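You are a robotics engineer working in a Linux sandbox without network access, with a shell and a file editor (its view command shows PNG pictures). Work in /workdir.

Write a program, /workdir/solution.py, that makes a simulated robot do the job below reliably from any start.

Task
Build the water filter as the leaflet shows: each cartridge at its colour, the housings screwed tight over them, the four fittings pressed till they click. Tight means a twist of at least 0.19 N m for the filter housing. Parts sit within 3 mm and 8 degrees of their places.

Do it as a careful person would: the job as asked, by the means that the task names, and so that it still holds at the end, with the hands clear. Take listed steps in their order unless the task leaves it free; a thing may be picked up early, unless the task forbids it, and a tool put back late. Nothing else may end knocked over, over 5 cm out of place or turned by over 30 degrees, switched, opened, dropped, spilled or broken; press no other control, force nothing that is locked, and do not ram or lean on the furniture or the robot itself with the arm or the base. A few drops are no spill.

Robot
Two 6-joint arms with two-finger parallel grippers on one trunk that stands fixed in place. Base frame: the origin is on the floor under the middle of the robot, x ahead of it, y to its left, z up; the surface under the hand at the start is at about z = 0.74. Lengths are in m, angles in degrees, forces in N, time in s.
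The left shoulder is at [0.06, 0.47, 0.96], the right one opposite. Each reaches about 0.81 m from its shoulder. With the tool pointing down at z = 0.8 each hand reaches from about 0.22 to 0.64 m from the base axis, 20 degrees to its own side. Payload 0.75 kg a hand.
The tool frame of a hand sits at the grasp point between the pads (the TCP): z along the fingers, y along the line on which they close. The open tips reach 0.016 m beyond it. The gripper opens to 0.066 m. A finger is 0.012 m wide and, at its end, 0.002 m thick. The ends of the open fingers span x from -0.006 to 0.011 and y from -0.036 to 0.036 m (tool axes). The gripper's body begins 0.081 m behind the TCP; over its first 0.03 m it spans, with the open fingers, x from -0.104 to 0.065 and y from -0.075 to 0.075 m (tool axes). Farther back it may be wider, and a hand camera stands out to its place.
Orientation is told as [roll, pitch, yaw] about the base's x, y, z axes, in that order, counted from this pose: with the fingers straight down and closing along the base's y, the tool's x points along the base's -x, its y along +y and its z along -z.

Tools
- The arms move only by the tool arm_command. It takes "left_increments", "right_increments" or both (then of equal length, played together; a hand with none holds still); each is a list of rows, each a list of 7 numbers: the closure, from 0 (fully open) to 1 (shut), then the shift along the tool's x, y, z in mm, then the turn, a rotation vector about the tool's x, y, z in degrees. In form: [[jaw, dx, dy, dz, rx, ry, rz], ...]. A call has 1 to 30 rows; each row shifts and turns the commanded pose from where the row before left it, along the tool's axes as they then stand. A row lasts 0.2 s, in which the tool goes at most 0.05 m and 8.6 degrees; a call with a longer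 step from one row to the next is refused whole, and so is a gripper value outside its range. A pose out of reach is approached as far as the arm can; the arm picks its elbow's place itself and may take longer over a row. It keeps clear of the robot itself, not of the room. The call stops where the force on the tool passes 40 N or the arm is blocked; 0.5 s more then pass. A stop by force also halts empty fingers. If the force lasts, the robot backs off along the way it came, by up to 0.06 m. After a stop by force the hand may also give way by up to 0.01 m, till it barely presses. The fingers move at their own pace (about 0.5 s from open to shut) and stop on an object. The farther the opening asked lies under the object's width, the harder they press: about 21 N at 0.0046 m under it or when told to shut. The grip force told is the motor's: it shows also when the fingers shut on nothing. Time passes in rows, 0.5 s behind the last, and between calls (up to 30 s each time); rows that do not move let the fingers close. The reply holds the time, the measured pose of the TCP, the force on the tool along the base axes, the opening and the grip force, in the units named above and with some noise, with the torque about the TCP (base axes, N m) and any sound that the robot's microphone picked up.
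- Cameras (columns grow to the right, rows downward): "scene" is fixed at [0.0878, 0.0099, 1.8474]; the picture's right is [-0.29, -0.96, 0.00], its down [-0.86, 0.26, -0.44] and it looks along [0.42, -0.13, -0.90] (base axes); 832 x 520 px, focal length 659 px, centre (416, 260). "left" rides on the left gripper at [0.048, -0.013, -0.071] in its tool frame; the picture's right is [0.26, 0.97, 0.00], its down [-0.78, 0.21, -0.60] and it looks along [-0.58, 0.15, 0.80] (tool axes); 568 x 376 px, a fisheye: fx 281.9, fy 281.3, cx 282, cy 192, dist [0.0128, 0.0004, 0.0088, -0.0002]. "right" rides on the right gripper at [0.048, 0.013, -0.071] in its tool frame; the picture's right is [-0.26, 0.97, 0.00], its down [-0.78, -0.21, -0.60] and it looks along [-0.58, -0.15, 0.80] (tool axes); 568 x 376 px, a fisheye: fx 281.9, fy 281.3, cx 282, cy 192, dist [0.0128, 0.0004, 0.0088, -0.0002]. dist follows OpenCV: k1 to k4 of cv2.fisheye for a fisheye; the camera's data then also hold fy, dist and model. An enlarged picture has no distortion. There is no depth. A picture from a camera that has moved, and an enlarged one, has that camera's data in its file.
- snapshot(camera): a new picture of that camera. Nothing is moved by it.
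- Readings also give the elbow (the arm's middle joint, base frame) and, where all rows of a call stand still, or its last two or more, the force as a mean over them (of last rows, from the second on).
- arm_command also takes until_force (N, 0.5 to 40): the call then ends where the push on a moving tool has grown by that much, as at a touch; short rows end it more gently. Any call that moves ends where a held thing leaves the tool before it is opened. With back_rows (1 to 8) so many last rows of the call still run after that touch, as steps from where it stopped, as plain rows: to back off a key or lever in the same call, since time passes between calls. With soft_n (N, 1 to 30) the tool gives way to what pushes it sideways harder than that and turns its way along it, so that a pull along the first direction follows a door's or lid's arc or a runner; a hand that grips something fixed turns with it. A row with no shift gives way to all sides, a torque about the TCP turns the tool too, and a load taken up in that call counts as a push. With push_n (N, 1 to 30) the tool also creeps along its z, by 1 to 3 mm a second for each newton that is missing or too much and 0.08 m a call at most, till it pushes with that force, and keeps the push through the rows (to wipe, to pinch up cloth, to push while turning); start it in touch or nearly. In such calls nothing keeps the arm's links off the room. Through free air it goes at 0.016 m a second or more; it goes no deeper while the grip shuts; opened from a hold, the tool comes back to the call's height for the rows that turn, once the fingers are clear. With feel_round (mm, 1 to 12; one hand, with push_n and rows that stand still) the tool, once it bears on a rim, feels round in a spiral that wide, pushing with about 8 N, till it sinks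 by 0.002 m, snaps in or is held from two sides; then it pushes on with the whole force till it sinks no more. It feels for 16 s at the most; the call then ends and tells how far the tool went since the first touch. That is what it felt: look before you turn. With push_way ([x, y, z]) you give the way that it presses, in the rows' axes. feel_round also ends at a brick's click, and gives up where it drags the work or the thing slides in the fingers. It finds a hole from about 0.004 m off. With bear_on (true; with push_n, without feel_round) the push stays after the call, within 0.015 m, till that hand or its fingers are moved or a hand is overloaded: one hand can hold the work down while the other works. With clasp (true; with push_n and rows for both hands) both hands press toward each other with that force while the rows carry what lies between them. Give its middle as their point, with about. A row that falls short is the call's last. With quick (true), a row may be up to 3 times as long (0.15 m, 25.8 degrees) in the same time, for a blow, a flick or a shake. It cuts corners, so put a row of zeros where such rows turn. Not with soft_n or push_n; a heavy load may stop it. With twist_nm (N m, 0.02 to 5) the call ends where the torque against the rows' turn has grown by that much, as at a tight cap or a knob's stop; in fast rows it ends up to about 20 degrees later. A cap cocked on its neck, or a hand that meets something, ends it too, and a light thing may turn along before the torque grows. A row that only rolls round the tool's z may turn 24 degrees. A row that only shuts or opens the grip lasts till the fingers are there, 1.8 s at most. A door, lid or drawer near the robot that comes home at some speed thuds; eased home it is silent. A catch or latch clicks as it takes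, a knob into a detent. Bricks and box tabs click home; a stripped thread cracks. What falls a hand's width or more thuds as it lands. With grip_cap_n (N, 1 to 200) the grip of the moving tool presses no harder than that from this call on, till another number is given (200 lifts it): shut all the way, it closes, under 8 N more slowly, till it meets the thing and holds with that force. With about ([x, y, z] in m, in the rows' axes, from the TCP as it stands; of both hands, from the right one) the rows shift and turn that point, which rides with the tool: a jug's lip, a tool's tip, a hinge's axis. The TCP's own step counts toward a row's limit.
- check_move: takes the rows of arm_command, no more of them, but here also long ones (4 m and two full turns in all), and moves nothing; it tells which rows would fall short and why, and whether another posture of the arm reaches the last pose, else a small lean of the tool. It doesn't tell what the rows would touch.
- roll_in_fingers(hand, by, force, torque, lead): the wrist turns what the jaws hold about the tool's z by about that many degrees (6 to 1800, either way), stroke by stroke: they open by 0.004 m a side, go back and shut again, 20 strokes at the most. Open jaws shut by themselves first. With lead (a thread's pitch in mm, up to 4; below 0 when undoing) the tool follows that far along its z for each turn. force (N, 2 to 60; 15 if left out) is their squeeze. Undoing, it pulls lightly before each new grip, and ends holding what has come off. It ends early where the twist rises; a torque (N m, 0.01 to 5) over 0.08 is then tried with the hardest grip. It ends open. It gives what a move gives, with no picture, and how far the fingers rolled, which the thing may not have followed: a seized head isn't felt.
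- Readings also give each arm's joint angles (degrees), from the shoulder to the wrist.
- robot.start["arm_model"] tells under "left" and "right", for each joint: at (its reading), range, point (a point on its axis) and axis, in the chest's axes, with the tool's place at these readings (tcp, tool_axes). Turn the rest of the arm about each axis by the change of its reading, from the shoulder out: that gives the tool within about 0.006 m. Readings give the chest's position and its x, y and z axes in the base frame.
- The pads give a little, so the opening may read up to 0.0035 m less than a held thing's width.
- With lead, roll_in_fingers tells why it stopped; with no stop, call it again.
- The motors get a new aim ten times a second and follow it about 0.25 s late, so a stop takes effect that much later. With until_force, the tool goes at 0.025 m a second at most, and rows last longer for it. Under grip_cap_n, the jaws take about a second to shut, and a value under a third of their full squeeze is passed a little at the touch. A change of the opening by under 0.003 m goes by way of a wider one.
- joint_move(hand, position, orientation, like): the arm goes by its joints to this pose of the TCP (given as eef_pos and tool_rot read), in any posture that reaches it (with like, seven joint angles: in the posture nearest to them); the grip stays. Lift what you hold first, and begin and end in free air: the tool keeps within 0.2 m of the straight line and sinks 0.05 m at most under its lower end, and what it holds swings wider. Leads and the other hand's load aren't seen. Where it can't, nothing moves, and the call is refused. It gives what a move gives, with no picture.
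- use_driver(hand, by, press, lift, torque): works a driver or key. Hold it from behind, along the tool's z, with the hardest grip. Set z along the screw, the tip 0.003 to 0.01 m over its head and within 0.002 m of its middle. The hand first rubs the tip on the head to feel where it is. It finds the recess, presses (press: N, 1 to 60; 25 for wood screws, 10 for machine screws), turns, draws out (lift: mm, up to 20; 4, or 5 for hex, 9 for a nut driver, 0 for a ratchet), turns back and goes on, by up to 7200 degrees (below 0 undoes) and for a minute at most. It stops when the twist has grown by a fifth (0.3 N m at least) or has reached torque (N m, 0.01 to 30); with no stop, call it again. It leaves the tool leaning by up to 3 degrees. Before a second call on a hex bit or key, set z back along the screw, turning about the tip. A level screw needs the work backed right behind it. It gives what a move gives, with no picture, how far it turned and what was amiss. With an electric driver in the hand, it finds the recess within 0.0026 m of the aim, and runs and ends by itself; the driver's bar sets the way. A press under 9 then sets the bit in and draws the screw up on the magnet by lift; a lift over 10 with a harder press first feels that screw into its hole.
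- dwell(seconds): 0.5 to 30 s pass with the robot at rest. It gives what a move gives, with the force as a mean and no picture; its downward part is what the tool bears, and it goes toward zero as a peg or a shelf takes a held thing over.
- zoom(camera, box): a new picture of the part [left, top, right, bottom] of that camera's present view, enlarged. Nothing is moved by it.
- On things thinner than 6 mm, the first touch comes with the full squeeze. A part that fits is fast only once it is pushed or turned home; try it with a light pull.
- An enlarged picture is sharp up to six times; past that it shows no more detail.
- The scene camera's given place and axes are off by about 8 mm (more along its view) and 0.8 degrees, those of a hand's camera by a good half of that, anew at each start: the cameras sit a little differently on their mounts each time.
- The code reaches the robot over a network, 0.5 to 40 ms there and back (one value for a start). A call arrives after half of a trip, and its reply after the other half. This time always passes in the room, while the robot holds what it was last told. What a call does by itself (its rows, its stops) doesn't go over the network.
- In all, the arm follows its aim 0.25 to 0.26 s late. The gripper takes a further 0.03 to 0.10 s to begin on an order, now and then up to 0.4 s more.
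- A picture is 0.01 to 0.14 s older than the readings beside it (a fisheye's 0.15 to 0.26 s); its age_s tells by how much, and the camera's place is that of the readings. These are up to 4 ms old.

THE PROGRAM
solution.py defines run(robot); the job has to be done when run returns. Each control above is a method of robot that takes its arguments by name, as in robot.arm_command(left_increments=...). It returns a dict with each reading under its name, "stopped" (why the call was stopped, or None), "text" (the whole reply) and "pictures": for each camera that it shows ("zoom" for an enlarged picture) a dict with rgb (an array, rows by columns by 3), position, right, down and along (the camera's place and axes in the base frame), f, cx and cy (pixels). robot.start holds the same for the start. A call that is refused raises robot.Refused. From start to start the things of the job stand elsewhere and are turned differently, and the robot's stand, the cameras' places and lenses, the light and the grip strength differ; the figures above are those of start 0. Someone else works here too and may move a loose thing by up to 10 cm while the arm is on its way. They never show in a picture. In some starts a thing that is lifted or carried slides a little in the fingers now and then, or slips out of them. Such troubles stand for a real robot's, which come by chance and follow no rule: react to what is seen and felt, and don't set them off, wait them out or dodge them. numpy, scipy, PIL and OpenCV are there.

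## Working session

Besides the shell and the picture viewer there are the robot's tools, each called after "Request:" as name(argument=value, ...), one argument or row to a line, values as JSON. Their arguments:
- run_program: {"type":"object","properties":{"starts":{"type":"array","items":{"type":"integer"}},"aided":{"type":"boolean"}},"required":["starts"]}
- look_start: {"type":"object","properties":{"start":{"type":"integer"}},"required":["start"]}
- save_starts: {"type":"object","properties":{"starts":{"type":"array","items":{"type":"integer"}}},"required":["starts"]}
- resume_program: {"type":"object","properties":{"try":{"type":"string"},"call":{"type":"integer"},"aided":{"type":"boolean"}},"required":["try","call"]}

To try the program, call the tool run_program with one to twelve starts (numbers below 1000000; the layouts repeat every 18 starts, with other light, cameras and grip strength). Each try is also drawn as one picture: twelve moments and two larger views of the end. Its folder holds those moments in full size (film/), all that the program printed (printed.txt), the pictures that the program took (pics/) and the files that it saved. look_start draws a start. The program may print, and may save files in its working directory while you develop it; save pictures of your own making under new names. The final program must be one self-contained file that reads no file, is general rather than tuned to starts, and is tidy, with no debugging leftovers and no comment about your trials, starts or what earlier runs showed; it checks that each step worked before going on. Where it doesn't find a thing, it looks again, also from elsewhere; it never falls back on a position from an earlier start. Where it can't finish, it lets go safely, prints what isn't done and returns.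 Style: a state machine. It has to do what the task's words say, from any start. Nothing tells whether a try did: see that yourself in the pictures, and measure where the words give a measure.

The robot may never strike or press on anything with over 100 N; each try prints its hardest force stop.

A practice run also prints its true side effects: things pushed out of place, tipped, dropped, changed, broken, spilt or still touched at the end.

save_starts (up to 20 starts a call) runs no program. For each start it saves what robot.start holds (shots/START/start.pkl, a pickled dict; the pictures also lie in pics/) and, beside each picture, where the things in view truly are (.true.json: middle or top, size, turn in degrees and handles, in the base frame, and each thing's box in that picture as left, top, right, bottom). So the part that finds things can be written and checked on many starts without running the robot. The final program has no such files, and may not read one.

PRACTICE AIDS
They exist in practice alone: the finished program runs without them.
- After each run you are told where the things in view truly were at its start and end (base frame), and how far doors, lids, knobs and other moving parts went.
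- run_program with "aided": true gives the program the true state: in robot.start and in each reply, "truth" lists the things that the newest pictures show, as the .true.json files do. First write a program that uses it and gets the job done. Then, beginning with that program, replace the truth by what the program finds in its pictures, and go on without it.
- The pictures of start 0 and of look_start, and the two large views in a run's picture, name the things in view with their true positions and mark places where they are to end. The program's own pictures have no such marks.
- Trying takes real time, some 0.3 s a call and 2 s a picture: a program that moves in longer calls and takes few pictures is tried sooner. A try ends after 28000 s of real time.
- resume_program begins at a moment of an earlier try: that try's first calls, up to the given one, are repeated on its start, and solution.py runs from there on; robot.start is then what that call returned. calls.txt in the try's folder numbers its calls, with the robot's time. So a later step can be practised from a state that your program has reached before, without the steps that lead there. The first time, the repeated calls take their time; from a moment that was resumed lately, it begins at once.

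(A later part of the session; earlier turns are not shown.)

```bash
cd /workdir; cat src/h_plan.py src/h_slide.py
```

```text
# ------------------------------------------------------------------------------------ grasps

PINCH = np.array([3.5, 0, 13]) * MM         # the point between the fingertips that takes a part
HOVER = 0.045
GRAZE = 2.5 * MM                            # so much a grasp may be missed by where the fingertips meet the table
AZIMUTHS = np.arange(24) * 15 * DEG
LEANS = np.array([0, *(side * lean for lean in (12, 24, 34, 43, 51, 58, 65, 77, 90, 103, 115, 124, 133, 142) for side in (1, -1))]) * DEG


@dataclass
class Grip:
    """Where the fingers pinch a part, in millimetres; with no closing line, anyhow across its axis."""
    centre: tuple
    width: float
    cost: float = 0.0
    closing: tuple = None
    azimuths: tuple = tuple(AZIMUTHS)


@dataclass
class Seat:
    """Where a part goes on the base, and how far it travels into that place; in millimetres."""
    place: tuple
    height: float
    depth: float
    turn: float = 0.0

    @property
    def pose(self):
        return frame(rot_z(self.turn), np.array([*self.place, self.height]) * MM)


ALONG_NOZZLE = tuple((half + angle) * DEG for half in (0, 180) for angle in (-15, -7, 0, 7, 15))
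PAST_NOZZLE = tuple((half + side * angle) * DEG for half in (0, 180) for side in (1, -1) for angle in (25, 31, 36, 41))
CARTRIDGE_GRIPS = [Grip((0, 0, 72), 38.8), Grip((0, 0, 50), 38.8, 0.4)]
GRIPS = {SEDIMENT: CARTRIDGE_GRIPS, CARBON: CARTRIDGE_GRIPS, FINE: CARTRIDGE_GRIPS,
         HOUSING: [Grip((0, 0, 88), 54), Grip((0, 0, 62), 54, 0.3), Grip((0, 0, 36), 54, 0.9)],
         STOPPER: [Grip((0, 0, 22.5), 16.4)],
         KNOB: [Grip((0, 0, 12), 26.3), Grip((0, 0, 9.5), 19, 1.0, (0, 0, 1))],
         ELBOW: [Grip((0, 0, 30), 18, 0.0, None, ALONG_NOZZLE), Grip((0, 0, 34.5), 18, 0.5, None, PAST_NOZZLE), Grip((0, 0, 20.5), 18, 0.8),
                 Grip((8, 0, 30), 34, 0.1, (1, 0, 0)), Grip((0, 0, 19.5), 38.9, 0.6, (0, 0, 1))],
         SPOUT: [Grip((0, 0, 23), 24.9), Grip((0, 0, 48), 9, 1.0), Grip((0, 0, 70), 9, 1.4),
                 Grip((7.6, 0, 98.2), 9, 1.6, (-1, 0, 1)), Grip((26, 0, 105.8), 9, 1.8, (0, 0, 1))]}
CARTRIDGE_SEATS = {kind: Seat(place, 9.7, 16) for kind, place in zip((SEDIMENT, CARBON, FINE), BOSSES)}
HOUSING_SEATS = [Seat(place, 7, 94) for place in BOSSES]
FITTING_SEATS = {STOPPER: Seat(VENT, -12.4, 12.4), KNOB: Seat(TAP, 1.5, 12.5),
                 ELBOW: Seat(INLET, -13, 13, np.pi), SPOUT: Seat(OUTLET, -12.4, 12.4, -np.pi / 2)}


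def leaned(azimuth, lean):
    """Tool axes with the fingers leaning from straight down toward this azimuth."""
    return rot_z(azimuth) @ rot_y(-lean) @ TOOL_DOWN


def raised(pose, height):
    return shift(UP * height) @ pose


def opening_for(width):
    return min(width + 0.014, OPEN)


def place_points(poses, points):
    return points @ np.swapaxes(poses[..., :3, :3], -1, -2) + poses[..., None, :3, 3]


class Grasps:
    """The ways to hold one kind of part, as tool poses in the part's frame.

    Grasps of one family hold the part alike: on a round part they differ only in azimuth.
    """

    def __init__(self, kind):
        rows = []
        for number, grip in enumerate(GRIPS[kind]):
            centres, radii, room = gripper_balls(grip.width * MM + 1 * MM)
            radii, pads = radii + (room - 2 * MM) * (room > 4.5 * MM), pad_points(grip.width * MM)
            if grip.closing is None:
                turns = [(k, leaned(azimuth, lean)) for k, lean in enumerate(LEANS) for azimuth in grip.azimuths]
            else:
                turns = [(side, turn_onto(np.eye(3)[1], way * np.array(grip.closing)) @ leaned(0, lean))
                         for side, way in enumerate((1, -1)) for lean in np.arange(45) * 8 * DEG]
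            for k, axes in turns:
                pose = frame(axes, np.array(grip.centre) * MM - axes @ PINCH)
                if np.all(kind.shape.distance(apply(pose, centres)) > radii - 0.3 * MM):
                    askew = max(-kind.shape.distance(apply(pose, pads)).min() / MM - 0.2, 0)        # a pad meets it off the pinch
                    rows.append((pose, grip.width * MM, number * len(LEANS) + k if kind.round else len(rows), grip.cost + askew))
        self.kind = kind
        self.poses, self.widths, self.families, self.costs = (np.array(column) for column in zip(*rows))
        self.ways_in = {}

    def way_in(self, up):
        """Which grasps the open fingers reach from above, when this direction of the part is up."""
        key = tuple(np.round(up, 2))
        if key not in self.ways_in:
            free = (self.poses[:, :3, 2] @ up < -0.33) & (np.abs(self.poses[:, :3, 1] @ up) < 0.4)
            for width in np.unique(self.widths):
                centres, radii, _ = gripper_balls(opening_for(width))
                for lift in (0, 0.012, 0.026, HOVER):
                    some = free & (self.widths == width)
                    points = place_points(self.poses[some], centres) + up * lift
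                    free[some] = np.all(self.kind.shape.distance(points) > radii + 1.5 * MM, 1)
            self.ways_in[key] = free
        return self.ways_in[key]

    def by_family(self, costs):
        least = np.full((*costs.shape[:-1], self.families.max() + 1), np.inf)
        np.minimum.at(least.T, self.families, costs.T)
        return least


# ---------------------------------------------------------------------------------- planning

@dataclass
class Stop:
    """A place to put a part."""
    support: Thing          # what the part is put on or in; None for the table or the board's top
    local: np.ndarray       # the part's pose there, in the frame of that support
    depth: float            # how far it travels into its place
    slant: np.ndarray = None        # how it may be out of line on its way in, in its own frame

    @property
    def pose(self):
        pose = self.local if self.support is None else self.support.pose @ self.local
        return pose if self.slant is None else pose @ self.slant


@dataclass
class Leg:
    """One pick and place."""
    cost: float
    arm: Arm
    thing: Thing
    grasp: np.ndarray       # the tool's pose in the part's frame
    width: float
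    stop: Stop
    origin: Stop            # where the part was taken from
    failures: int = 0


@dataclass
class Stroke:
    """An arc through which one hand can turn a housing."""
    arm: Arm
    place: tuple
    lean: float
    first: float            # azimuths in the frame of the base; the hand turns from first down to last
    last: float
    at: float               # where it is now


class Planner:
    def __init__(self, world):
        self.world = world
        self.grasps = {kind: Grasps(kind) for kind in GRIPS}
        self.barred = []        # arms and tool poses at which a pick failed

    # -- clearance

    def clearance(self, centres, radii, obstacles):
        """For each set of balls, the least gap to the table and to the obstacles, up to 3 cm."""
        gaps = np.minimum(centres[..., 2] - TABLE - radii, 0.03)
        radii = np.broadcast_to(radii, gaps.shape)
        low = centres - (radii + 0.03)[..., None]
        high = centres + (radii + 0.03)[..., None]
        for shape, pose in obstacles:
            points = apply(pose, shape.points)
            near = low[..., 2] < points[:, 2].max(initial=0)
            near[near] = np.all((low[near] < points.max(0, initial=-9)) & (high[near] > points.min(0, initial=9)), -1)
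            gaps[near] = np.minimum(gaps[near], shape.distance(apply(inverse(pose), centres[near])) - radii[near])
        return gaps.min(-1)

    def obstacles(self, *left_out):
        world = self.world
        things = [(thing.shape, thing.pose) for thing in world.known(*left_out)]
        return things + [(TRUNK, np.eye(4)), (world.clothes if world.board.known else UNSEEN, np.eye(4))]

    @staticmethod
    def assembled(base_pose, kind):
        """The base at this pose as it is built when such a part's turn comes, as obstacles."""
        seats = [(HOUSING, seat) for seat in HOUSING_SEATS] + list(FITTING_SEATS.items())
        count = 3 + list(FITTING_SEATS).index(kind) if kind in FITTING_SEATS else 3 * (kind is HOUSING)
        return [(BASE.shape, base_pose)] + [(earlier.shape, base_pose @ seat.pose) for earlier, seat in seats[:count]]

    def strain(self, arm, tools, lifts):
        """The cost of the arm's postures at these tool poses and straight above them."""
        costs = np.zeros(len(tools))
        for lift in lifts:
            live = np.isfinite(costs)
            angles = joint_angles(arm.shoulder, raised(tools[live], lift)) - arm.errors[:6]
            margin = joint_margin(angles)
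            cost = np.maximum(1 - margin / (14 * DEG), 0) ** 2 + 0.1 * np.abs(angles[:, 3]) + 0.04 * np.abs(angles[:, 5])
            costs[live] = np.maximum(costs[live], np.where(margin > 0, cost, np.inf))
        return costs

    def tool_costs(self, arm, tools, width, obstacles, lift, lenient=False):
        """The cost of taking or leaving a part at each tool pose; infinite where it can't be done."""
        costs = self.strain(arm, tools, (lift, 0.0)) + 0.5 * (0.9 + tools[:, 2, 2]).clip(0)
        centres, radii, room = gripper_balls(opening_for(width))
        radii = radii + room - lenient * np.maximum(room / 2, 2 * MM)
        some = np.nonzero(np.isfinite(costs))[0]
        for chunk in np.array_split(some, len(some) // 4000 + 1):
            points = place_points(tools[chunk], centres)
            clear = self.clearance(points, radii, obstacles) > 0
            spare = self.clearance(points[clear, 12:], radii[12:], obstacles)
            costs[chunk[clear]] += 1.2 * np.maximum(1 - spare / 0.012, 0) ** 2
            costs[chunk[~clear]] = np.inf
        return costs

    def grasp_costs(self, arm, kind, poses, obstacles, lift, lenient):
        """The cost of each grasp on a part at each of the poses."""
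        grasps = self.grasps[kind]
        costs = np.full((len(poses), len(grasps.poses)), np.inf)
        open_ways = np.array([grasps.way_in(pose[2, :3]) for pose in poses])
        for width in np.unique(grasps.widths):
            at, which = np.nonzero(open_ways & (grasps.widths == width))
            costs[at, which] = self.tool_costs(arm, poses[at] @ grasps.poses[which], width, obstacles, lift, lenient)
        return costs + grasps.costs + 6 * (poses[:, 2, :3] @ grasps.poses[:, :3, 1].T) ** 2

    # -- pick and place

    def free_spots(self, thing, obstacles):
        """A few level places with room to put the thing down: near each arm, and between them."""
        world = self.world
        x, y = np.meshgrid(np.arange(-0.29, 0.3, 0.02), np.arange(-0.15, 0.27, 0.02))
        spots = apply(world.board.pose, np.column_stack([x.ravel(), y.ravel(), 0 * x.ravel()]))
        levels = world.level(spots[:, None] + circle(UP, 12)[0] * (thing.radius + 0.008))
        spots[:, 2] = levels[:, 0] + 0.01
        room = np.min([shape.distance(apply(inverse(pose), spots)) for shape, pose in obstacles if shape is not BOARD.shape], 0)
        good = (np.ptp(levels, axis=1) == 0) & (room > thing.radius + 0.015)
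        spots, room = spots[good], np.minimum(room[good] - thing.radius, 0.06) + 0.5 * np.minimum(spots[good, 0] - 0.32, 0)
        reaches = [norm((spots - arm.shoulder)[:, :2]) for arm in world.arms]
        chosen = [Fitter.distinct(spots[np.argsort(weight * np.maximum(reach - 0.42, 0) - room)], np.eye(3), 0.07, count)
                  for reach, weight, count in ((np.maximum(*reaches), 1.0, 3), (np.minimum(*reaches), 0.3, 8))]
        return Fitter.distinct(np.vstack(chosen), np.eye(3), 0.03, 10) - UP * 0.01

    def level_stops(self, thing, obstacles):
        """Places for laying or standing the thing on the board or the table."""
        kind, spots, stops = thing.kind, self.free_spots(thing, obstacles), []
        for rest, odds in kind.rests:
            upright = rest[2, 2] > 0.99
            if odds > -0.1 and (upright or not kind.round or thing.pose[2, 2] < 0.7):
                for spot in spots:
                    for yaw in [0.0] if upright else AZIMUTHS[::2]:
                        pose = frame(rot_z(yaw) @ rest, spot) @ shift(-thing.pivot)
                        stops.append(Stop(None, raised(pose, spot[2] - apply(pose, thing.shape.points)[:, 2].min()), 0.0))
        return self.with_room(thing, stops, obstacles)

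    def hole_stops(self, thing, obstacles):
        """Places for standing the thing in a hole of the board's blocks."""
        if thing.kind not in (STOPPER, ELBOW, SPOUT):
            return []
        depth = FITTING_SEATS[thing.kind].depth * MM
        stops = [Stop(self.world.board, frame(rot_z(yaw), hole - UP * depth), depth)
                 for hole in np.array(HOLDERS) * MM for yaw in ([0.0] if thing.kind.round else AZIMUTHS[::2])]
        return self.with_room(thing, stops, obstacles)

    def with_room(self, thing, stops, obstacles):
        others = [entry for entry in obstacles if entry[0] is not BOARD.shape]
        points = place_points(np.array([stop.pose for stop in stops]).reshape(-1, 4, 4), thing.shape.points)
        gaps = self.clearance(np.maximum(points, (-9, -9, TABLE + 0.01)), 0.0, others)
        return [stop for stop, gap in zip(stops, gaps) if gap > 0.008]

    def costs_at(self, kind, poses, obstacles, lift=HOVER, lenient=False):
        """The cost of each grasp for each arm, on a part at each of the poses."""
        return np.array([self.grasp_costs(arm, kind, np.array(poses), obstacles, lift, lenient) for arm in self.world.arms])

    def stop_costs(self, kind, stops, obstacles, lenient):
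        costs = self.costs_at(kind, [stop.pose for stop in stops], obstacles)
        if lenient:
            costs = np.minimum(costs, self.costs_at(kind, [raised(stop.pose, GRAZE) for stop in stops], obstacles, 0.025, True) + 3)
        return costs

    def seat_costs(self, kind, seat, obstacles):
        return self.costs_at(kind, [self.world.base.pose @ seat.pose], obstacles, seat.depth * MM + 0.025)

    def start_costs(self, thing, obstacles):
        """The cost of each grasp on the part where it is; those like ones that failed there cost more."""
        grasps = self.grasps[thing.kind]
        costs = self.stop_costs(thing.kind, [Stop(None, thing.pose, 0.0)], obstacles, True)[:, 0]
        for arm, tool in self.barred:
            if norm(tool[:3, 3] - thing.middle) < thing.radius + 0.02:
                alike = np.sum(grasps.poses[:, :3, :3] * (thing.pose[:3, :3].T @ tool[:3, :3]), (1, 2)) > 2.85
                costs[self.world.arms.index(arm), alike] += 1.5
        return costs

    def costs_onward(self, kind, stops, at_stops, at_seat):
        """The least cost of bringing a part from each of the stops to its seat, by way of others if need be."""
        grasps = self.grasps[kind]
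        between, last = grasps.by_family(at_stops), grasps.by_family(at_seat)
        fees = np.array([2.0 + (stop.support is None) * ((stop.local[2, 2] < 0.99) * kind.round + 2 * (kind is STOPPER)) for stop in stops])
< truncated lines 294-373 >
...    onward = self.costs_onward(kind, stops, self.stop_costs(kind, stops, obstacles, True), self.seat_costs(kind, seat, obstacles))
        return self.fit_stop(leg, stops + [leg.origin], np.append(np.minimum(onward, 20), 20))

    # -- screwing

    @staticmethod
    def screw_grasp(place, lean, azimuth):
        """The tool's pose on a housing, in the frame of the base."""
        axes = leaned(azimuth, lean)
        return frame(axes, np.array([*place, 93]) * MM - axes @ (PINCH * (lean != 0, 1, 1)))

    def best_stroke(self, base_pose, place, obstacles):
        """The widest arc, leaning the hand no more than pays."""
        centres, radii, room = gripper_balls(OPEN)
        step, best, merit = 5 * DEG, None, 0.0
        azimuths = np.arange(-72, 73) * step
        for lean in np.array([0, 14, 22, 30, 38, 46, 54, 62]) * DEG:
            tools = base_pose @ np.array([self.screw_grasp(place, lean, azimuth) for azimuth in azimuths[:72]])
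            clear = self.clearance(place_points(tools, centres), radii + room, obstacles) > 0
            for arm in self.world.arms:
                angles = joint_angles(arm.shoulder, tools) - arm.errors[:6]
                good = clear & (joint_margin(angles) > 3 * DEG) & np.isfinite(self.strain(arm, tools, (0.035,)))
                length = 0
                for k in range(len(azimuths)):
                    smooth = np.abs(angles[k % 72] - angles[(k - 1) % 72]).max() < 3 * step
                    length = (length + 1 if smooth else 1) if good[k % 72] else 0
                    if (length - 1) * step * (1 - 0.25 * lean) > merit:
                        best = Stroke(arm, place, lean, azimuths[k], azimuths[k - length + 1], azimuths[k])
                        merit = (length - 1) * step * (1 - 0.25 * lean)
        return best

    # -- ways through the air

    def arm_clearance(self, arm, postures, obstacles):
        """The tool's places, and the least gap round the forearm, the hand and what it holds."""
        centres, radii, _ = gripper_balls(arm.gap)
        if arm.held is not None:
            centres = np.vstack([centres, apply(arm.held.local, arm.held.shape.points[::2])])
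        links = [chain(arm.shoulder, angles) for angles in postures]
        tools = np.array([tool for tool, _, _ in links])
        forearms = np.array([np.linspace(places[2], places[3], 6) for _, _, places in links])
        radii = np.concatenate([[0.045] * 6, radii, np.zeros(len(centres) - len(radii))])
        return tools[:, :3, 3], self.clearance(np.concatenate([forearms, place_points(tools, centres)], 1), radii, obstacles)

    def waypoints(self, arm, angles):
        """Postures above and behind this one."""
        tool = chain(arm.shoulder, angles)[0]
        back = -rot_z(angles[0])[:, 0]
        steps = [UP * rise + back * inward for rise, inward in ((0.04, 0), (0.09, 0), (0.16, 0), (0.04, 0.04), (0.09, 0.07), (0.17, 0.14))]
        steps += [-tool[:3, 2] * length for length in (0.04, 0.08)]
        postures = [joint_angles(arm.shoulder, shift(step) @ tool) for step in steps]
        postures.append(np.array([angles[0], -12 * DEG, 82 * DEG, 0, 85 * DEG, angles[5] / 2]))
        return [posture for posture in postures if joint_margin(posture) > 0]

    def route(self, arm, goal):
        """Postures that lead to the goal clear of everything, or None."""
        others = [(other.shape(), np.eye(4)) for other in self.world.arms if other is not arm]
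        obstacles = self.obstacles(arm.held) + others
        nodes = np.array([arm.angles, goal, *self.waypoints(arm, arm.angles), *self.waypoints(arm, goal)])
        ends, end_gaps = self.arm_clearance(arm, nodes[:2], obstacles)
        for margin, ramp in ((0.028, 0.3), (0.012, 0.1), (0.005, 0.0), (0.0, -0.1)):
            lengths = norm((nodes[:, None] - nodes) * (2, 2, 1.5, 1, 1, 0.7)) + 0.25
            checked = set()
            while True:
                total, before = dijkstra(lengths, indices=0, return_predecessors=True)
                if not np.isfinite(total[1]):
                    break
                path = [1]
                while path[0] != 0:
                    path.insert(0, before[path[0]])
                for a, b in zip(path, path[1:]):
                    if (a, b) not in checked:
                        postures = np.linspace(nodes[a], nodes[b], int(lengths[a, b] / 0.06) + 2)
                        places, gaps = self.arm_clearance(arm, postures, obstacles)
                        needed = (end_gaps + ramp * norm(places[:, None] - ends)).min(1).clip(max=margin) - 2 * MM
                        if np.any(gaps < needed):
                            lengths[a, b] = np.inf
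                            break
                        checked.add((a, b))
                else:
                    return list(nodes[path[1:]])
        return None

    def viewpoint(self, arm, target, distance, earlier=()):
        """A posture from which the hand camera sees the target, unlike the earlier ones; or None."""
        lens = arm.camera.local
        sight = unit(lens[:3, 2] - 0.35 * lens[:3, 1])      # past the fingertips
        axes = [leaned(azimuth, lean * DEG) for azimuth in AZIMUTHS[::2] for lean in (-35, -18, 0, 18, 35, 50, 65)]
        tools = np.array([frame(turn, target - turn @ (lens[:3, 3] + sight * distance * far)) for turn in axes for far in (1, 1.3, 1.7)])
        postures = joint_angles(arm.shoulder, tools)
        eyes = place_points(tools, lens[None, :3, 3])[:, 0]
        rays = unit(target - eyes)
        costs = 0.25 * norm(postures - arm.angles) + 2 * norm(eyes - target) / distance + 2.5 * rays[:, 2]
        for posture in earlier:
            costs += 3 * np.exp(-norm(postures - posture) ** 2 / 0.8)
        for thing in self.world.known(arm.held):
            if thing.distance(target[None])[0] > 2 * MM:
                back = inverse(thing.pose)
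                costs += 3 * thing.shape.hides(apply(back, target), apply(back, eyes), 0.005)
        good = np.nonzero((joint_margin(postures) > 4 * DEG) & (rays[:, 2] < -0.35))[0]
        obstacles = self.obstacles(arm.held)
        for k in good[np.argsort(costs[good])]:
            if self.arm_clearance(arm, postures[k:k + 1], obstacles)[1][0] > 0.028 and tools[k, 2, 3] > TABLE + 0.14:
                return postures[k]
        return None


# --------------------------------------------------------------- moving the board and the base

@dataclass
class Hold:
    """One hand's grip on a block of the board or a post of the base."""
    arm: Arm
    grasp: np.ndarray       # the tool's pose in the frame of what it holds
    width: float


@dataclass
class Slide:
    """The hands take the board by its blocks, or the base by a post, and slide it with all that is on it."""
    thing: Thing
    motion: np.ndarray
    holds: list
    blockers: list          # parts that must be out of the way first
    cost: float

    @property
    def move(self):
        """How far the board goes."""
        return self.motion[:3, 3] * (self.thing.kind is BOARD)


class Mover:
    """Plans slides that bring the work within reach.  The base is too heavy to carry, but it rides on the board."""

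    LONG_BLOCK = [((x, -105.3, 8), 37.5, azimuth) for x in (-274, -255, -235, -216, -197) for azimuth in (0, 180)]
    SQUARE_BLOCK = [((205.2, -105.5, 8), 51, azimuth) for azimuth in (0, 90, 180, 270)]
    NEAREST = 0.255         # the blocks stay this far ahead, for the hands to clear the trunk

    def __init__(self, world, planner):
        self.world, self.planner = world, planner
        self.hardships = {}

    def hardship(self, motion):
        """How hard the job is with the base moved so, a little reach to spare, and the turn that screwing may give it."""
        base, planner = shift((0.012, 0, 0)) @ motion @ self.world.base.pose, self.planner
        key = tuple(base[:2, [0, 3]].round(2).ravel())
        if key not in self.hardships:
            built = planner.assembled(base, HOUSING) + [(TRUNK, np.eye(4))]
            strokes = [planner.best_stroke(base, place, built[:k + 1] + built[k + 2:]) for k, place in enumerate(BOSSES)]
            costs = [np.inf if stroke is None else (stroke.lean > 0) * (130 * DEG / (stroke.first - stroke.last)) ** 2 for stroke in strokes]
            for pose in (base, base @ frame(rot_z(-6 * DEG))) if any(costs) else (base, base):
                costs += [planner.costs_at(kind, [pose @ seat.pose], planner.assembled(pose, kind) + built[-1:], 0.04).min()
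                          for kind, seat in FITTING_SEATS.items()]
            self.hardships[key] = np.minimum(costs, [30] * 3 + [15] * 8).sum()
        return self.hardships[key]

    def best_hold(self, arm, thing, grips, motion, parts, fees):
        """The hold that costs least, with that cost and the parts that are in its way."""
        world, planner, best = self.world, self.planner, (np.inf, None, [])
        for place, width, azimuth in grips:
            axes = np.array([leaned(azimuth * DEG, lean * DEG) for lean in (0, -15, 15, -30, 30, -45, 45)])
            grasps = np.array([frame(turn, np.array(place) * MM - turn @ PINCH) for turn in axes])
            tools = thing.pose @ grasps
            costs = planner.tool_costs(arm, tools, width * MM, planner.obstacles(*parts), HOVER)
            costs += planner.tool_costs(arm, motion @ tools, width * MM, planner.obstacles(world.board, world.base, *parts), HOVER, True)
            centres, radii, room = gripper_balls(opening_for(width * MM))
            ways = [raised(tools, 0.02), tools] + [motion @ tools] * (thing is world.base)
            points = np.concatenate([place_points(poses, centres) for poses in ways], 1)
            met = np.array([np.min(part.distance(points) - np.tile(radii + room, len(ways)), 1) < 3 * MM for part in parts])
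            met = met.reshape(-1, len(axes))
            costs += fees @ met
            k = costs.argmin()
            if costs[k] < best[0]:
                best = costs[k], Hold(arm, grasps[k], width * MM), [part for part, hit in zip(parts, met[:, k]) if hit]
        return best

    def arrange(self, thing, motion, hands, is_swept, fixed):
        """A slide of the thing by these arms and grips, or None.  The fixed parts can't be put aside."""
        parts = [part for part in self.world.parts if part.known and part.parent is None]
        fees = np.array([1000.0 if part in fixed else 1.0 for part in parts])
        costs, holds, met = zip(*(self.best_hold(arm, thing, grips, motion, parts, fees) for arm, grips in hands))
        slide = Slide(thing, motion, list(holds), sum(met, []), 2 + sum(costs))
        for part, fee in zip(parts, fees):
            if part not in slide.blockers and (is_swept(part) or (part not in fixed and self.planner.is_crowded(part, slide.move))):
                slide.blockers.append(part)
                slide.cost += fee
        return slide if slide.cost < 1000 else None

    def shift_board(self, move, fixed):
        """A slide of the board by so much, or None."""
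        board = self.world.board

        def is_swept(part):
            local = apply(inverse(board.pose), part.points)
            ahead = local[:, 1] * np.sign(move @ board.pose[:3, 1])
            return np.any((np.abs(local[:, 0]) < 0.33) & (ahead > 0.168) & (ahead < 0.18 + norm(move)) & (local[:, 2] < 0))
        return self.arrange(board, shift(move), zip(self.world.arms, (self.SQUARE_BLOCK, self.LONG_BLOCK)), is_swept, fixed)

    def turn_base(self, post, motion, fixed):
        """A slide of the base, drawn by the post on this boss, or None.  No foot can climb the board's edge."""
        world, base = self.world, self.world.base

        def is_swept(thing):
            return BASE.shape.distance(apply(inverse(motion @ base.pose), thing.points)).min() < 6 * MM
        feet = apply(base.pose, np.array([(x, y, 0) for x in (-118, 118) for y in (-50, 50)]) * MM)
        before, after = (np.abs(apply(inverse(world.board.pose), points)[:, 1]) - 0.17 for points in (feet, apply(motion, feet)))
        if np.any((before > 0) & (after < np.minimum(before - 0.005, 0.005))) or is_swept(world.board):
            return None
        if world.leaflet.known and world.leaflet.distance(apply(motion, base.points)).min() < 0.01:
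            return None
        grips = [((*post, 16), 12.6, azimuth) for azimuth in range(0, 360, 30)]
        slides = [self.arrange(base, motion, [(arm, grips)], is_swept, fixed) for arm in world.arms]
        return min(filter(None, slides), key=lambda slide: slide.cost, default=None)

    def most_useful(self, options):
        """Of these motions of the base, each with a fee and a way to plan its slide, the slide that pays best; or None."""
        least, best = self.hardship(np.eye(4)), None
        for motion, fee, plan in options:
            if least > fee + 2.5 and self.hardship(motion) + fee + 2 < least:
                slide = plan()
                if slide is not None and slide.cost + fee + self.hardship(motion) < least:
                    least, best = slide.cost + fee + self.hardship(motion), slide
        return best

    def nearer(self, fixed):
        """A slide of the board toward the robot, if one pays."""
        board = self.world.board.pose
        most = min(apply(board, np.array(HOLDERS) * MM)[:, 0].min() - self.NEAREST, 0.11)
        lengths = [length for length in (0.03, 0.06, 0.085) if length < most - 0.01] + [most] * int(most > 0.02)
        moves = [-unit(board[:3, 1] * (1, 1, 0)) * length for length in lengths]
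        return self.most_useful([(shift(move), 5 * norm(move), partial(self.shift_board, move, fixed)) for move in moves])

    def handier(self, home, fixed):
        """A turn of the base about one of its ends, if one pays; it stays near its home on the board."""
        base, options = self.world.base.pose, []
        for post in BOSSES[::2]:
            for angle in np.array([10, -10, 18, -18]) * DEG:
                motion = moved(np.eye(4), np.eye(6)[5] * angle, apply(base, (-post[0] * MM, 0, 0)))
                if np.all(np.array(gap_between(self.world.board.pose @ home, motion @ base)) < (0.033, 21 * DEG)):
                    options.append((motion, 3 + abs(angle), partial(self.turn_base, post, motion, fixed)))
        return self.most_useful(options)

    @staticmethod
    def spaces(slide):
        """The room that a slide needs for the hands, and for a base that is turned, as shapes."""
        thing, shapes = slide.thing, []
        turned = [np.eye(4)] + [slide.motion] * (thing.kind is BASE)
        for hold in slide.holds:
            centres, radii, _ = gripper_balls(opening_for(hold.width))
            balls = apply(thing.pose @ hold.grasp, centres)[:, None] + radii[:, None, None] * np.vstack([np.eye(3), -np.eye(3)])
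            shapes.append(Shape().hull(np.vstack([apply(motion, balls.reshape(-1, 3)) for motion in turned]) / MM))
        return shapes + [Shape().hull(apply(motion, thing.points) / MM) for motion in turned[1:]]
```

```bash
cd /workdir; sed -n 288,378p src/h_plan.py
```

```text
    def costs_onward(self, kind, stops, at_stops, at_seat):
        """The least cost of bringing a part from each of the stops to its seat, by way of others if need be."""
        grasps = self.grasps[kind]
        between, last = grasps.by_family(at_stops), grasps.by_family(at_seat)
        fees = np.array([2.0 + (stop.support is None) * ((stop.local[2, 2] < 0.99) * kind.round + 2 * (kind is STOPPER)) for stop in stops])
        onward = last
        for _ in range(3):
            costs = (between + onward).min((0, 2)) + fees
            onward = np.minimum(last, (between + costs[:, None]).min(1, keepdims=True))
        return costs

    def cheapest_leg(self, thing, starts, stops, at_stops, onward):
        """The leg to one of the stops that costs least, with what is to follow from there; or None."""
        grasps = self.grasps[thing.kind]
        totals = grasps.by_family(starts)[:, None] + grasps.by_family(at_stops) + np.array(onward)[:, None]
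        if not np.isfinite(totals.min()):
            return None
        arm, number, family = np.unravel_index(totals.argmin(), totals.shape)
        pick, put = (np.where(grasps.families == family, costs, np.inf).argmin() for costs in (starts[arm], at_stops[arm, number]))
        stop = stops[number]
        stop.local = stop.local @ grasps.poses[put] @ inverse(grasps.poses[pick])
        return Leg(totals.min(), self.world.arms[arm], thing, grasps.poses[pick], grasps.widths[pick], stop, Stop(None, thing.pose, 0.0))

    def next_leg(self, thing, seat):
        """The first leg of the cheapest way to bring the thing to its seat, or None."""
        obstacles, goal = self.obstacles(thing), Stop(self.world.base, seat.pose, seat.depth * MM)
        starts, at_seat = self.start_costs(thing, obstacles), self.seat_costs(thing.kind, seat, obstacles)
        legs = [self.cheapest_leg(thing, starts, [goal], at_seat, [0.0])]
        if starts.min() < np.inf and at_seat.min() < np.inf and (legs[0] is None or legs[0].cost > 2.5):
            stops = self.level_stops(thing, obstacles) + self.hole_stops(thing, obstacles)
            if stops:
                at_stops = self.stop_costs(thing.kind, stops, obstacles, starts.min() > 3)
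                legs.append(self.cheapest_leg(thing, starts, stops, at_stops, self.costs_onward(thing.kind, stops, at_stops, at_seat)))
        return min(filter(None, legs), key=lambda leg: leg.cost, default=None)

    def in_its_turn(self, thing):
        """The obstacles that there will be when this part's turn comes."""
        return self.obstacles(thing) + self.assembled(self.world.base.pose, thing.kind)[1:] * (thing.kind in FITTING_SEATS)

    def is_crowded(self, thing, move):
        """Whether a loose part will be hard to take once the board has moved and the housings stand."""
        with self.world.supposing(move):
            if self.world.base.distance(thing.points).min() > 0.12 and thing.points[:, 0].min() > 0.3:
                return False
            later = self.start_costs(thing, self.in_its_turn(thing)).min()
        return later > 2.5 and later >= self.start_costs(thing, self.obstacles(thing)).min() + 1

    def leg_aside(self, thing, seat, keep_out, move):
        """A leg that puts the thing clear of these shapes, where it is well placed once the board has moved."""
        world, kind = self.world, thing.kind
        starts = self.start_costs(thing, self.obstacles(thing))
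        with world.supposing(move):
            later = self.in_its_turn(thing)
            stops = self.level_stops(thing, later + [(shape, shift(move)) for shape in keep_out]) + self.hole_stops(thing, later)
            if move.any():
                stops = [stop for stop in stops if world.level(stop.pose[None, :3, 3])[0] > TABLE]
            if not stops:
                return None
            at_seat = self.seat_costs(kind, seat, self.assembled(world.base.pose, kind)[:None if kind in FITTING_SEATS else 1])
            onward = self.costs_onward(kind, stops, self.stop_costs(kind, stops, later, True), np.minimum(at_seat, 30))
        if move.any():      # beside a hand there is room for a low part in the long block, and no more
            onward[[stop.support is not None and (stop.local[0, 3] > 0 or kind is SPOUT) for stop in stops]] = np.inf
        stops = [stop if stop.support else Stop(None, shift(-move) @ stop.local, 0.0) for stop in stops]
        return self.cheapest_leg(thing, starts, stops, self.stop_costs(kind, stops, self.obstacles(thing), True), onward)

    def fit_stop(self, leg, stops, fees=(0.0,)):
        """The best of the stops for the part as it now sits in the hand, or None."""
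        thing = leg.thing
        spins = [(0.3 * (k > 0), frame(rot_z(k * 7.5 * DEG))) for k in range(48 if thing.kind.round else 1)]
        slants = [(0.4 * abs(angle), frame(rot(thing.local[1, :3] * angle * DEG))) for angle in (0, 2.5, -2.5, 5, -5)]
        options = [(fee + turning + leaning, Stop(stop.support, stop.local @ spin, stop.depth, slant))
                   for stop, fee in zip(stops, fees) for turning, spin in spins
                   for leaning, slant in (slants if stop.depth and thing.kind in FITTING_SEATS else slants[:1])]
        costs, stops = zip(*options)
        tools = raised(np.array([stop.pose for stop in stops]) @ inverse(thing.local), GRAZE)
        costs += self.tool_costs(leg.arm, tools, leg.width, self.obstacles(thing), max(stop.depth for stop in stops) + 0.015, True)
        return stops[costs.argmin()] if np.isfinite(costs.min()) else None

    def other_stop(self, leg, seat, holes):
        """The best place for a held part that can't go where it was meant to, or None."""
        thing, kind, obstacles = leg.thing, leg.thing.kind, self.obstacles(leg.thing)
        stops = self.level_stops(thing, obstacles) + (self.hole_stops(thing, obstacles) if holes else [])
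        onward = []
        if stops:
            onward = self.costs_onward(kind, stops, self.stop_costs(kind, stops, obstacles, True), self.seat_costs(kind, seat, obstacles))
        return self.fit_stop(leg, stops + [leg.origin], np.append(np.minimum(onward, 20), 20))

    # -- screwing

    @staticmethod
```

```bash
cd /workdir; cat src/i_skills.py
```

```text
# ------------------------------------------------------------------------------------ skills

NUDGED = [spread(0.5 * MM, 0.1 * MM, 0.05 * DEG, 0.2 * DEG), spread(7 * MM, 1 * MM, 0.3 * DEG, 3 * DEG),
          spread(15 * MM, 2 * MM, 1 * DEG, 8 * DEG)]
SLID = [np.diag([*np.array(slip) * MM, *np.array(swing) * DEG])          # in the fingers, about the pinch
        for slip, swing in (((0.8, 0.4, 0.8), (1, 2, 1)), ((5, 1, 5), (6, 10, 6)), ((7, 1, 7), (10, 35, 10)))]
LOOSE_THREAD = 930 * DEG        # so far a housing turns freely
WHOLE_THREAD = 1060 * DEG       # and about here it meets its seal
TIGHT, JAMMED = 0.37, 0.62      # N m, as read with the wrist's own friction


class Setback(Exception):
    """Something did not work out; the job looks again and goes on from what it sees."""


def cube(centre, half):
    return centre + np.vstack([np.eye(3), -np.eye(3)]) * half


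class Skills:
    """What the arms can do."""

    def __init__(self, world, planner):
        self.world, self.planner = world, planner

    # -- getting about

    def go(self, arm, posture):
        """Takes the arm to a posture through free air."""
        if not arm.aim_known:
            arm.reset_aim()
        path = self.planner.route(arm, posture)
        if path is None:
            raise Setback("no free way for the arm")
        if not arm.follow(path, rest=1):
            raise Setback("the arm was stopped on its way")
        if np.abs(arm.angles - posture).max() > 8 * DEG:
            arm.command([], rest=5)
            if np.abs(arm.angles - posture).max() > 8 * DEG:
                arm.aim, arm.aim_known = arm.readings, False
                raise Setback("the arm did not arrive")

    def park(self, arm):
        """Takes the arm to its side, out of the scene camera's view."""
        posture = np.array([72 if arm.side == "left" else -72, -18, 102, 0, 96, 0]) * DEG
        if np.abs(arm.angles - posture).max() > 0.2:
            self.go(arm, posture)
            arm.aim_known = False

    def nearest_arm(self, point):
        return min(self.world.arms, key=lambda arm: norm(point - arm.shoulder))

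    def call(self, arm):
        """Makes room for this arm; the first time, it learns where its fingers and camera truly are."""
        world = self.world
        for other in world.arms:
            if other is not arm:
                self.park(other)
        if arm.calibrated:
            return
        earlier = []
        for _ in range(3):
            posture = self.planner.viewpoint(arm, world.base.middle, 0.22, earlier)
            if posture is None:
                break
            earlier.append(posture)
            self.go(arm, posture)
            self.see_fingers(arm)
            view = arm.look(world.base.points)
            self.find_again(view, world.base, 3)
            world.take_white(view)
        arm.calibrated = True

    # -- looking

    def see_fingers(self, arm):
        view = arm.look(apply(arm.pose, [(0, 0.05, -0.02), (0, -0.05, -0.02), (0, 0, 0.03)]))
        self.world.track(view, self.world.fingers[arm], [spread(0)], Fitter(view, [(finger_edges(arm.gap), np.eye(4))], np.zeros(3)), 3)

    def find_again(self, view, thing, effort=1):
        """Measures the base or the board; returns whether enough of it is in view."""
        seen = self.world.track(view, thing, NUDGED, effort=effort)
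        if seen is False:
            thing.known = False
            raise Setback(f"the {thing.kind.name} is not where it was")
        return seen

    def aim_camera(self, point, distance):
        """Brings the nearer hand camera to bear on a point; returns its arm, or None."""
        arm = self.nearest_arm(point)
        self.call(arm)
        posture = self.planner.viewpoint(arm, point, distance, [arm.angles])
        if posture is not None:
            self.go(arm, posture)
            return arm
        return None

    def see_loose(self, arm, thing):
        world = self.world
        view = arm.look(cube(thing.middle, thing.radius + 0.02))
        doubts = [world.rest_doubt(thing, thing.pose, across, across / thing.radius) for across in (0.7 * MM, 6 * MM)]
        if world.track(view, thing, [0.4 * doubts[0], doubts[1]]) is False:
            thing.known = False
            world.mirages.append((thing.kind, thing.middle))
            raise Setback(f"the {thing.kind.name} is not where it was")

    def study(self, thing):
        """Takes a closer look at a loose part, from a new side."""
        arm = self.aim_camera(thing.middle, 0.13 + thing.radius)
        if arm is not None:
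            self.see_loose(arm, thing)

    def check_hold(self, leg):
        arm, thing = leg.arm, leg.thing
        if arm.gap < 4 * MM:
            arm.held, thing.known = None, False
            thing.pass_to(None)
            raise Setback(f"the {thing.kind.name} slipped out of the fingers")

    def see_held(self, leg, view):
        self.check_hold(leg)
        thing = leg.thing
        to_middle = twist_map(PINCH, apply(thing.local, thing.pivot), np.eye(3))
        return self.world.track(view, thing, [to_middle @ doubt for doubt in SLID])

    def see_stop(self, leg):
        """Measures what is held against what it is to go on or in."""
        arm, stop = leg.arm, leg.stop
        view = arm.look(np.vstack([leg.thing.points, cube(stop.pose[:3, 3], 0.06 if stop.support else 0.0)]))
        if stop.support is not None and not self.find_again(view, stop.support):
            self.find_again(arm.look(stop.support.points), stop.support)
        self.see_held(leg, view)

    def see_seated(self, arm, thing):
        view = arm.look(np.vstack([thing.points, cube(thing.pose[:3, 3], 0.06)]))
        self.find_again(view, self.world.base)
        return self.world.track(view, thing, (spread(1 * MM, tilt=2 * DEG), spread(5 * MM, tilt=8 * DEG)))

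    # -- picking

    def take_hold(self, arm, tool, width, name):
        """Comes down to the tool pose and shuts the fingers on something of this width."""
        arm.settle(raised(tool, 0.018), 3 * MM, PINCH, 1)
        arm.line(tool, 0.006)
        if apply(arm.pose, PINCH)[2] < apply(tool, PINCH)[2] + 4.5 * MM:
            arm.settle(tool, 1.5 * MM, PINCH, 2)
        if norm(apply(arm.pose, PINCH) - apply(tool, PINCH)) < 6 * MM:
            arm.grip(0)
            if abs(arm.gap + 1.5 * MM - width) < 4.5 * MM:
                return
        self.planner.barred.append((arm, tool))
        self.let_go(arm, width)
        raise Setback(f"the fingers missed the {name}")

    def let_go(self, arm, width):
        arm.grip(opening_for(width))
        arm.held = None
        arm.line(raised(arm.pose, HOVER), 0.012, rest=1)

    def pick(self, leg):
        arm, thing, planner = leg.arm, leg.thing, self.planner
        self.call(arm)
        arm.jaw = 1 - opening_for(leg.width) / OPEN
        height = HOVER if np.isfinite(planner.strain(arm, (thing.pose @ leg.grasp)[None], (HOVER,))) else 0.025
        self.go(arm, arm.solve(raised(thing.pose @ leg.grasp, height)))
        for above in (height, 0.018):
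            if above < height:
                arm.settle(raised(thing.pose @ leg.grasp, height), 5 * MM, PINCH, 1)
                arm.line(raised(thing.pose @ leg.grasp, above), 0.012, rest=1)
            self.see_loose(arm, thing)
            tool = thing.pose @ leg.grasp
            if planner.tool_costs(arm, raised(tool, GRAZE + 1 * MM)[None], leg.width, planner.obstacles(thing), 0.02, True)[0] == np.inf:
                raise Setback(f"the {thing.kind.name} needs another grasp")
        leg.origin = Stop(None, thing.pose, 0.0)
        self.take_hold(arm, tool, leg.width, thing.kind.name)
        arm.held = thing
        thing.pass_to(arm)
        self.centre_in_hand(leg)
        arm.line(raised(arm.pose, height), 0.012, rest=1)
        if not self.see_held(leg, arm.look(thing.points)):
            planner.barred.append((arm, tool))

    @staticmethod
    def centre_in_hand(leg):
        """Shutting the fingers has pushed the part into line with them."""
        thing, planned = leg.thing, inverse(leg.grasp)
        change = twist_between(thing.local, planned, PINCH) * (0, 1, 0, 0.7, 0, 0.7)
        thing.local = moved(thing.local, change, PINCH)
        thing.loosen(np.diag([0.7 * MM, 0.7 * MM, 0.7 * MM, 3 * DEG, 2.5 * DEG, 3 * DEG]))

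    # -- putting

    def bring(self, leg):
        """Brings the held part over its stop and lines it up there."""
        arm, thing = leg.arm, leg.thing
        for height in (0.022, 0.022, 0.005) if leg.stop.depth else (0.022,):
            stop = self.planner.fit_stop(leg, [leg.stop])
            if stop is None:
                leg.failures += 2
                raise Setback(f"the {thing.kind.name} can't be put there as it is held")
            leg.stop = stop
            tool = raised(stop.pose, stop.depth + height) @ inverse(thing.local)
            distance, angle = gap_between(arm.pose, tool)
            if distance > 0.035 or angle > 12 * DEG:
                self.go(arm, arm.solve(tool))
            elif distance > 3 * MM or angle > 1.5 * DEG:
                arm.line(tool, 0.006, rest=1)
            else:
                continue
            self.see_stop(leg)

    @staticmethod
    def height_over(leg):
        thing, stop = leg.thing, leg.stop
        return (inverse(stop.pose) @ thing.pose)[2, 3] if stop.support else thing.middle[2] - apply(stop.pose, thing.pivot)[2]

    def ease_in(self, leg):
        """Pushes lightly, giving way to the sides; returns whether the part sinks."""
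        before = self.height_over(leg)
        for force in (5, 9):
            leg.arm.push(-UP * force, leg.thing.pose[:3, 3], rows=2)
        return self.height_over(leg) < before - 1.8 * MM

    def lower(self, leg, aside):
        """Lowers the part onto or into its stop; returns how far above its place it stays."""
        arm, thing, stop = leg.arm, leg.thing, leg.stop
        rest = stop.pose @ inverse(thing.local)
        arm.settle(shift(aside + UP * self.height_over(leg)) @ rest, (0.7 if stop.depth else 4) * MM, thing.local[:3, 3], 2)
        stages = [(stop.depth - 0.005, 0.003), (stop.depth - 0.011, 0.003), (0.008, 0.01), (-0.004, 0.004)]
        for height, step in stages if stop.depth else [(-0.003, 0.005)]:
            if self.height_over(leg) > height + 1.5 * MM:
                arm.line(shift(aside + UP * height) @ rest, step, free=False)
                if stop.depth and self.height_over(leg) > max(height + 3 * MM, 5 * MM):
                    if not self.ease_in(leg):
                        break
                    aside = (thing.pose - stop.pose)[:3, 3] * (1, 1, 0)
        return self.height_over(leg)

    @staticmethod
    def likeliest(leg, contacts):
        """How far aside to aim, given the joint readings at which the part has met the rim of its place.

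        A camera judges distance least well; the height of the contacts tells how it has erred.
        """
        arm, thing, stop = leg.arm, leg.thing, leg.stop
        if not contacts:
            return np.zeros(3)
        feet = np.array([(arm.tool_at(readings + arm.errors[:6]) @ thing.local - stop.pose)[:3, 3] for readings in contacts])
        capture = (1.5 if thing.kind in FITTING_SEATS else 3.5) * MM
        draws = np.random.default_rng(0).standard_normal((1200, 4))
        errors = 0.9 * capture * draws[:, :3] + 2.3 * MM * draws[:, 3:] * unit((thing.pose - arm.camera.pose)[:3, 3])
        odds = np.exp(-0.5 * ((np.clip(np.median(feet[:, 2]) - stop.depth, -0.003, 0.003) - errors[:, 2]) / (1.5 * MM)) ** 2)
        odds *= np.prod(1 - 0.85 * np.exp(-(norm((errors[:, None] - feet)[..., :2]) / capture) ** 4), 1)
        return errors[np.argmax(np.exp(-(norm((errors[:, None] - errors)[..., :2]) / capture) ** 2) @ odds)] * (1, 1, 0)

    def put(self, leg):
        """Sets the held part in its stop, trying round it if need be, and keeps hold of it."""
        arm, thing, contacts = leg.arm, leg.thing, []
        for attempt in range(16):
            if attempt % 4 == 0:
                self.bring(leg)
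            height = self.lower(leg, self.likeliest(leg, contacts))
            self.check_hold(leg)
            if height < 6 * MM or not leg.stop.depth:
                return
            contacts.append(arm.readings)
            arm.line(raised(arm.pose, max(leg.stop.depth - height, 0) + 0.006), 0.006, rest=1)
            if attempt % 2 == 0:
                self.see_stop(leg)
        leg.failures += 1
        raise Setback(f"the {thing.kind.name} does not go in")

    @staticmethod
    def press(leg):
        """Presses straight down till it clicks."""
        for force in (6, 11, 17, 24, 32):
            if not leg.arm.clicked:
                leg.arm.push(-UP * force, leg.thing.pose[:3, 3])

    def leave(self, leg):
        """Eases off, lets go of the part and draws back."""
        arm, thing, base = leg.arm, leg.thing, self.world.base
        arm.push(-UP * 1.5, thing.pose[:3, 3] if leg.stop.depth else thing.middle, rows=2)
        thing.pass_to(base if leg.stop.support is base else None)
        self.let_go(arm, leg.width)

    # -- screwing

    def screw_tool(self, stroke, azimuth):
        return self.world.base.pose @ self.planner.screw_grasp(stroke.place, stroke.lean, azimuth)

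    def see_boss(self, stroke):
        base = self.world.base
        self.find_again(stroke.arm.look(cube(apply(base.pose, np.array([*stroke.place, 0]) * MM), 0.11)), base)

    def span(self, stroke):
        """Brings the open fingers round the top of a housing."""
        arm = stroke.arm
        self.call(arm)
        arm.jaw = 0.0
        self.go(arm, arm.solve(raised(self.screw_tool(stroke, stroke.at), 0.035)))
        self.see_boss(stroke)
        arm.settle(raised(self.screw_tool(stroke, stroke.at), 0.035), 3 * MM, PINCH, 1)
        arm.line(self.screw_tool(stroke, stroke.at), 0.009)

    def swing(self, stroke, azimuth, **options):
        """Turns the hand about the housing's axis to this azimuth."""
        arm = stroke.arm
        azimuths = np.linspace(stroke.at, azimuth, int(abs(azimuth - stroke.at) / (7 * DEG)) + 2)
        postures = np.array([arm.solve(self.screw_tool(stroke, each)) for each in azimuths])
        if stroke.lean:
            arrived = arm.follow(postures[1:], careful=True, **options)
        else:
            arrived = arm.roll(stroke.at - azimuth, **options)
        stroke.at = azimuth if arrived else azimuths[norm(postures - arm.angles).argmin()]
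        return arrived

    def turn(self, stroke, loose):
        """One stroke, brisk for this angle and then by feel.  Returns the angle and whether the twist ended it.

        A leaning hand feels less well, and looks now and then whether the base turns along.
        """
        arm, torque, firm = stroke.arm, 0.0, False
        if not arm.aim_known:
            arm.reset_aim()
        if stroke.at - stroke.last < 15 * DEG:
            self.swing(stroke, stroke.first, rest=1)
            self.see_boss(stroke)
        arm.settle(self.screw_tool(stroke, stroke.at), 2 * MM, PINCH, 2)
        arm.grip(0)
        if abs(arm.gap - 53 * MM) > 4 * MM:
            self.let_go(arm, OPEN)
            raise Setback("the fingers missed the housing")
        begin = stroke.at
        end = max(stroke.last, begin - max(loose or 0, 0) - (10 if loose is None else 65) * DEG) if stroke.lean else stroke.last
        if not stroke.lean:
            arm.push(-UP * 3, arm.pose[:3, 3], rows=1)
        while stroke.at > end + 0.1 * DEG and not firm:
            brisk = (loose or 0) - (begin - stroke.at)
            if brisk > 20 * DEG:
                arrived = self.swing(stroke, max(end, stroke.at - brisk), twist_nm=0.7 if stroke.lean else 0.4)
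            else:
                gently = torque > 0.16 or (loose is None and stroke.at == begin)
                arrived = self.swing(stroke, max(end, stroke.at - (5 if gently else 13) * DEG))
            torque = arm.twist / np.cos(stroke.lean)
            firm = not arrived or torque > (JAMMED if brisk > 20 * DEG and stroke.lean else TIGHT)
        arm.grip(OPEN)
        if firm or end > stroke.last:
            self.see_boss(stroke)
        return begin - stroke.at, firm and (torque > TIGHT or brisk > 20 * DEG)

    # -- sliding

    def see_hold(self, thing, hold):
        self.find_again(hold.arm.look(cube(apply(thing.pose @ hold.grasp, PINCH), 0.08)), thing)

    def slide(self, slide):
        """Takes hold of the board or the base, and slides it."""
        thing, holding = slide.thing, []
        riders = self.world.riders()[1:] if thing.kind is BOARD else []
        arms = [hold.arm for hold in slide.holds]
        for arm in arms[::-1]:
            if len(arms) == 1 or not arm.calibrated:
                self.call(arm)
        try:
            for hold in slide.holds:
                hold.arm.jaw = 1 - opening_for(hold.width) / OPEN
                self.go(hold.arm, hold.arm.solve(raised(thing.pose @ hold.grasp, HOVER)))
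                self.see_hold(thing, hold)
                hold.arm.settle(raised(thing.pose @ hold.grasp, HOVER), 5 * MM, PINCH, 1)
                self.take_hold(hold.arm, thing.pose @ hold.grasp, hold.width, thing.kind.name)
                holding.append(hold)
            goals = {arm: slide.motion @ arm.pose for arm in arms}
            count = int(gap_between(arms[0].pose, goals[arms[0]])[0] / 0.005) + 1
            drive({arm: arm.aims(arm.straight(goal, count), True) for arm, goal in goals.items()}, rest=2)
            short = np.mean([apply(goal, PINCH) - apply(arm.pose, PINCH) for arm, goal in goals.items()], 0) * (1, 1, 0)
        finally:
            for hold in holding:
                hold.arm.push(UP * 0.1, apply(hold.arm.pose, PINCH), rows=1)
            for hold in holding:
                self.let_go(hold.arm, hold.width)
        for rider in riders:
            rider.pass_to(thing)
        thing.local = shift(-short) @ slide.motion @ thing.local
        thing.loosen(spread(2 * MM, 0.2 * MM, 0.1 * DEG, (0.5 if riders else 3) * DEG))
        try:
            for hold in slide.holds:
                self.see_hold(thing, hold)
        finally:
            for rider in riders:
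                rider.pass_to(None)
```

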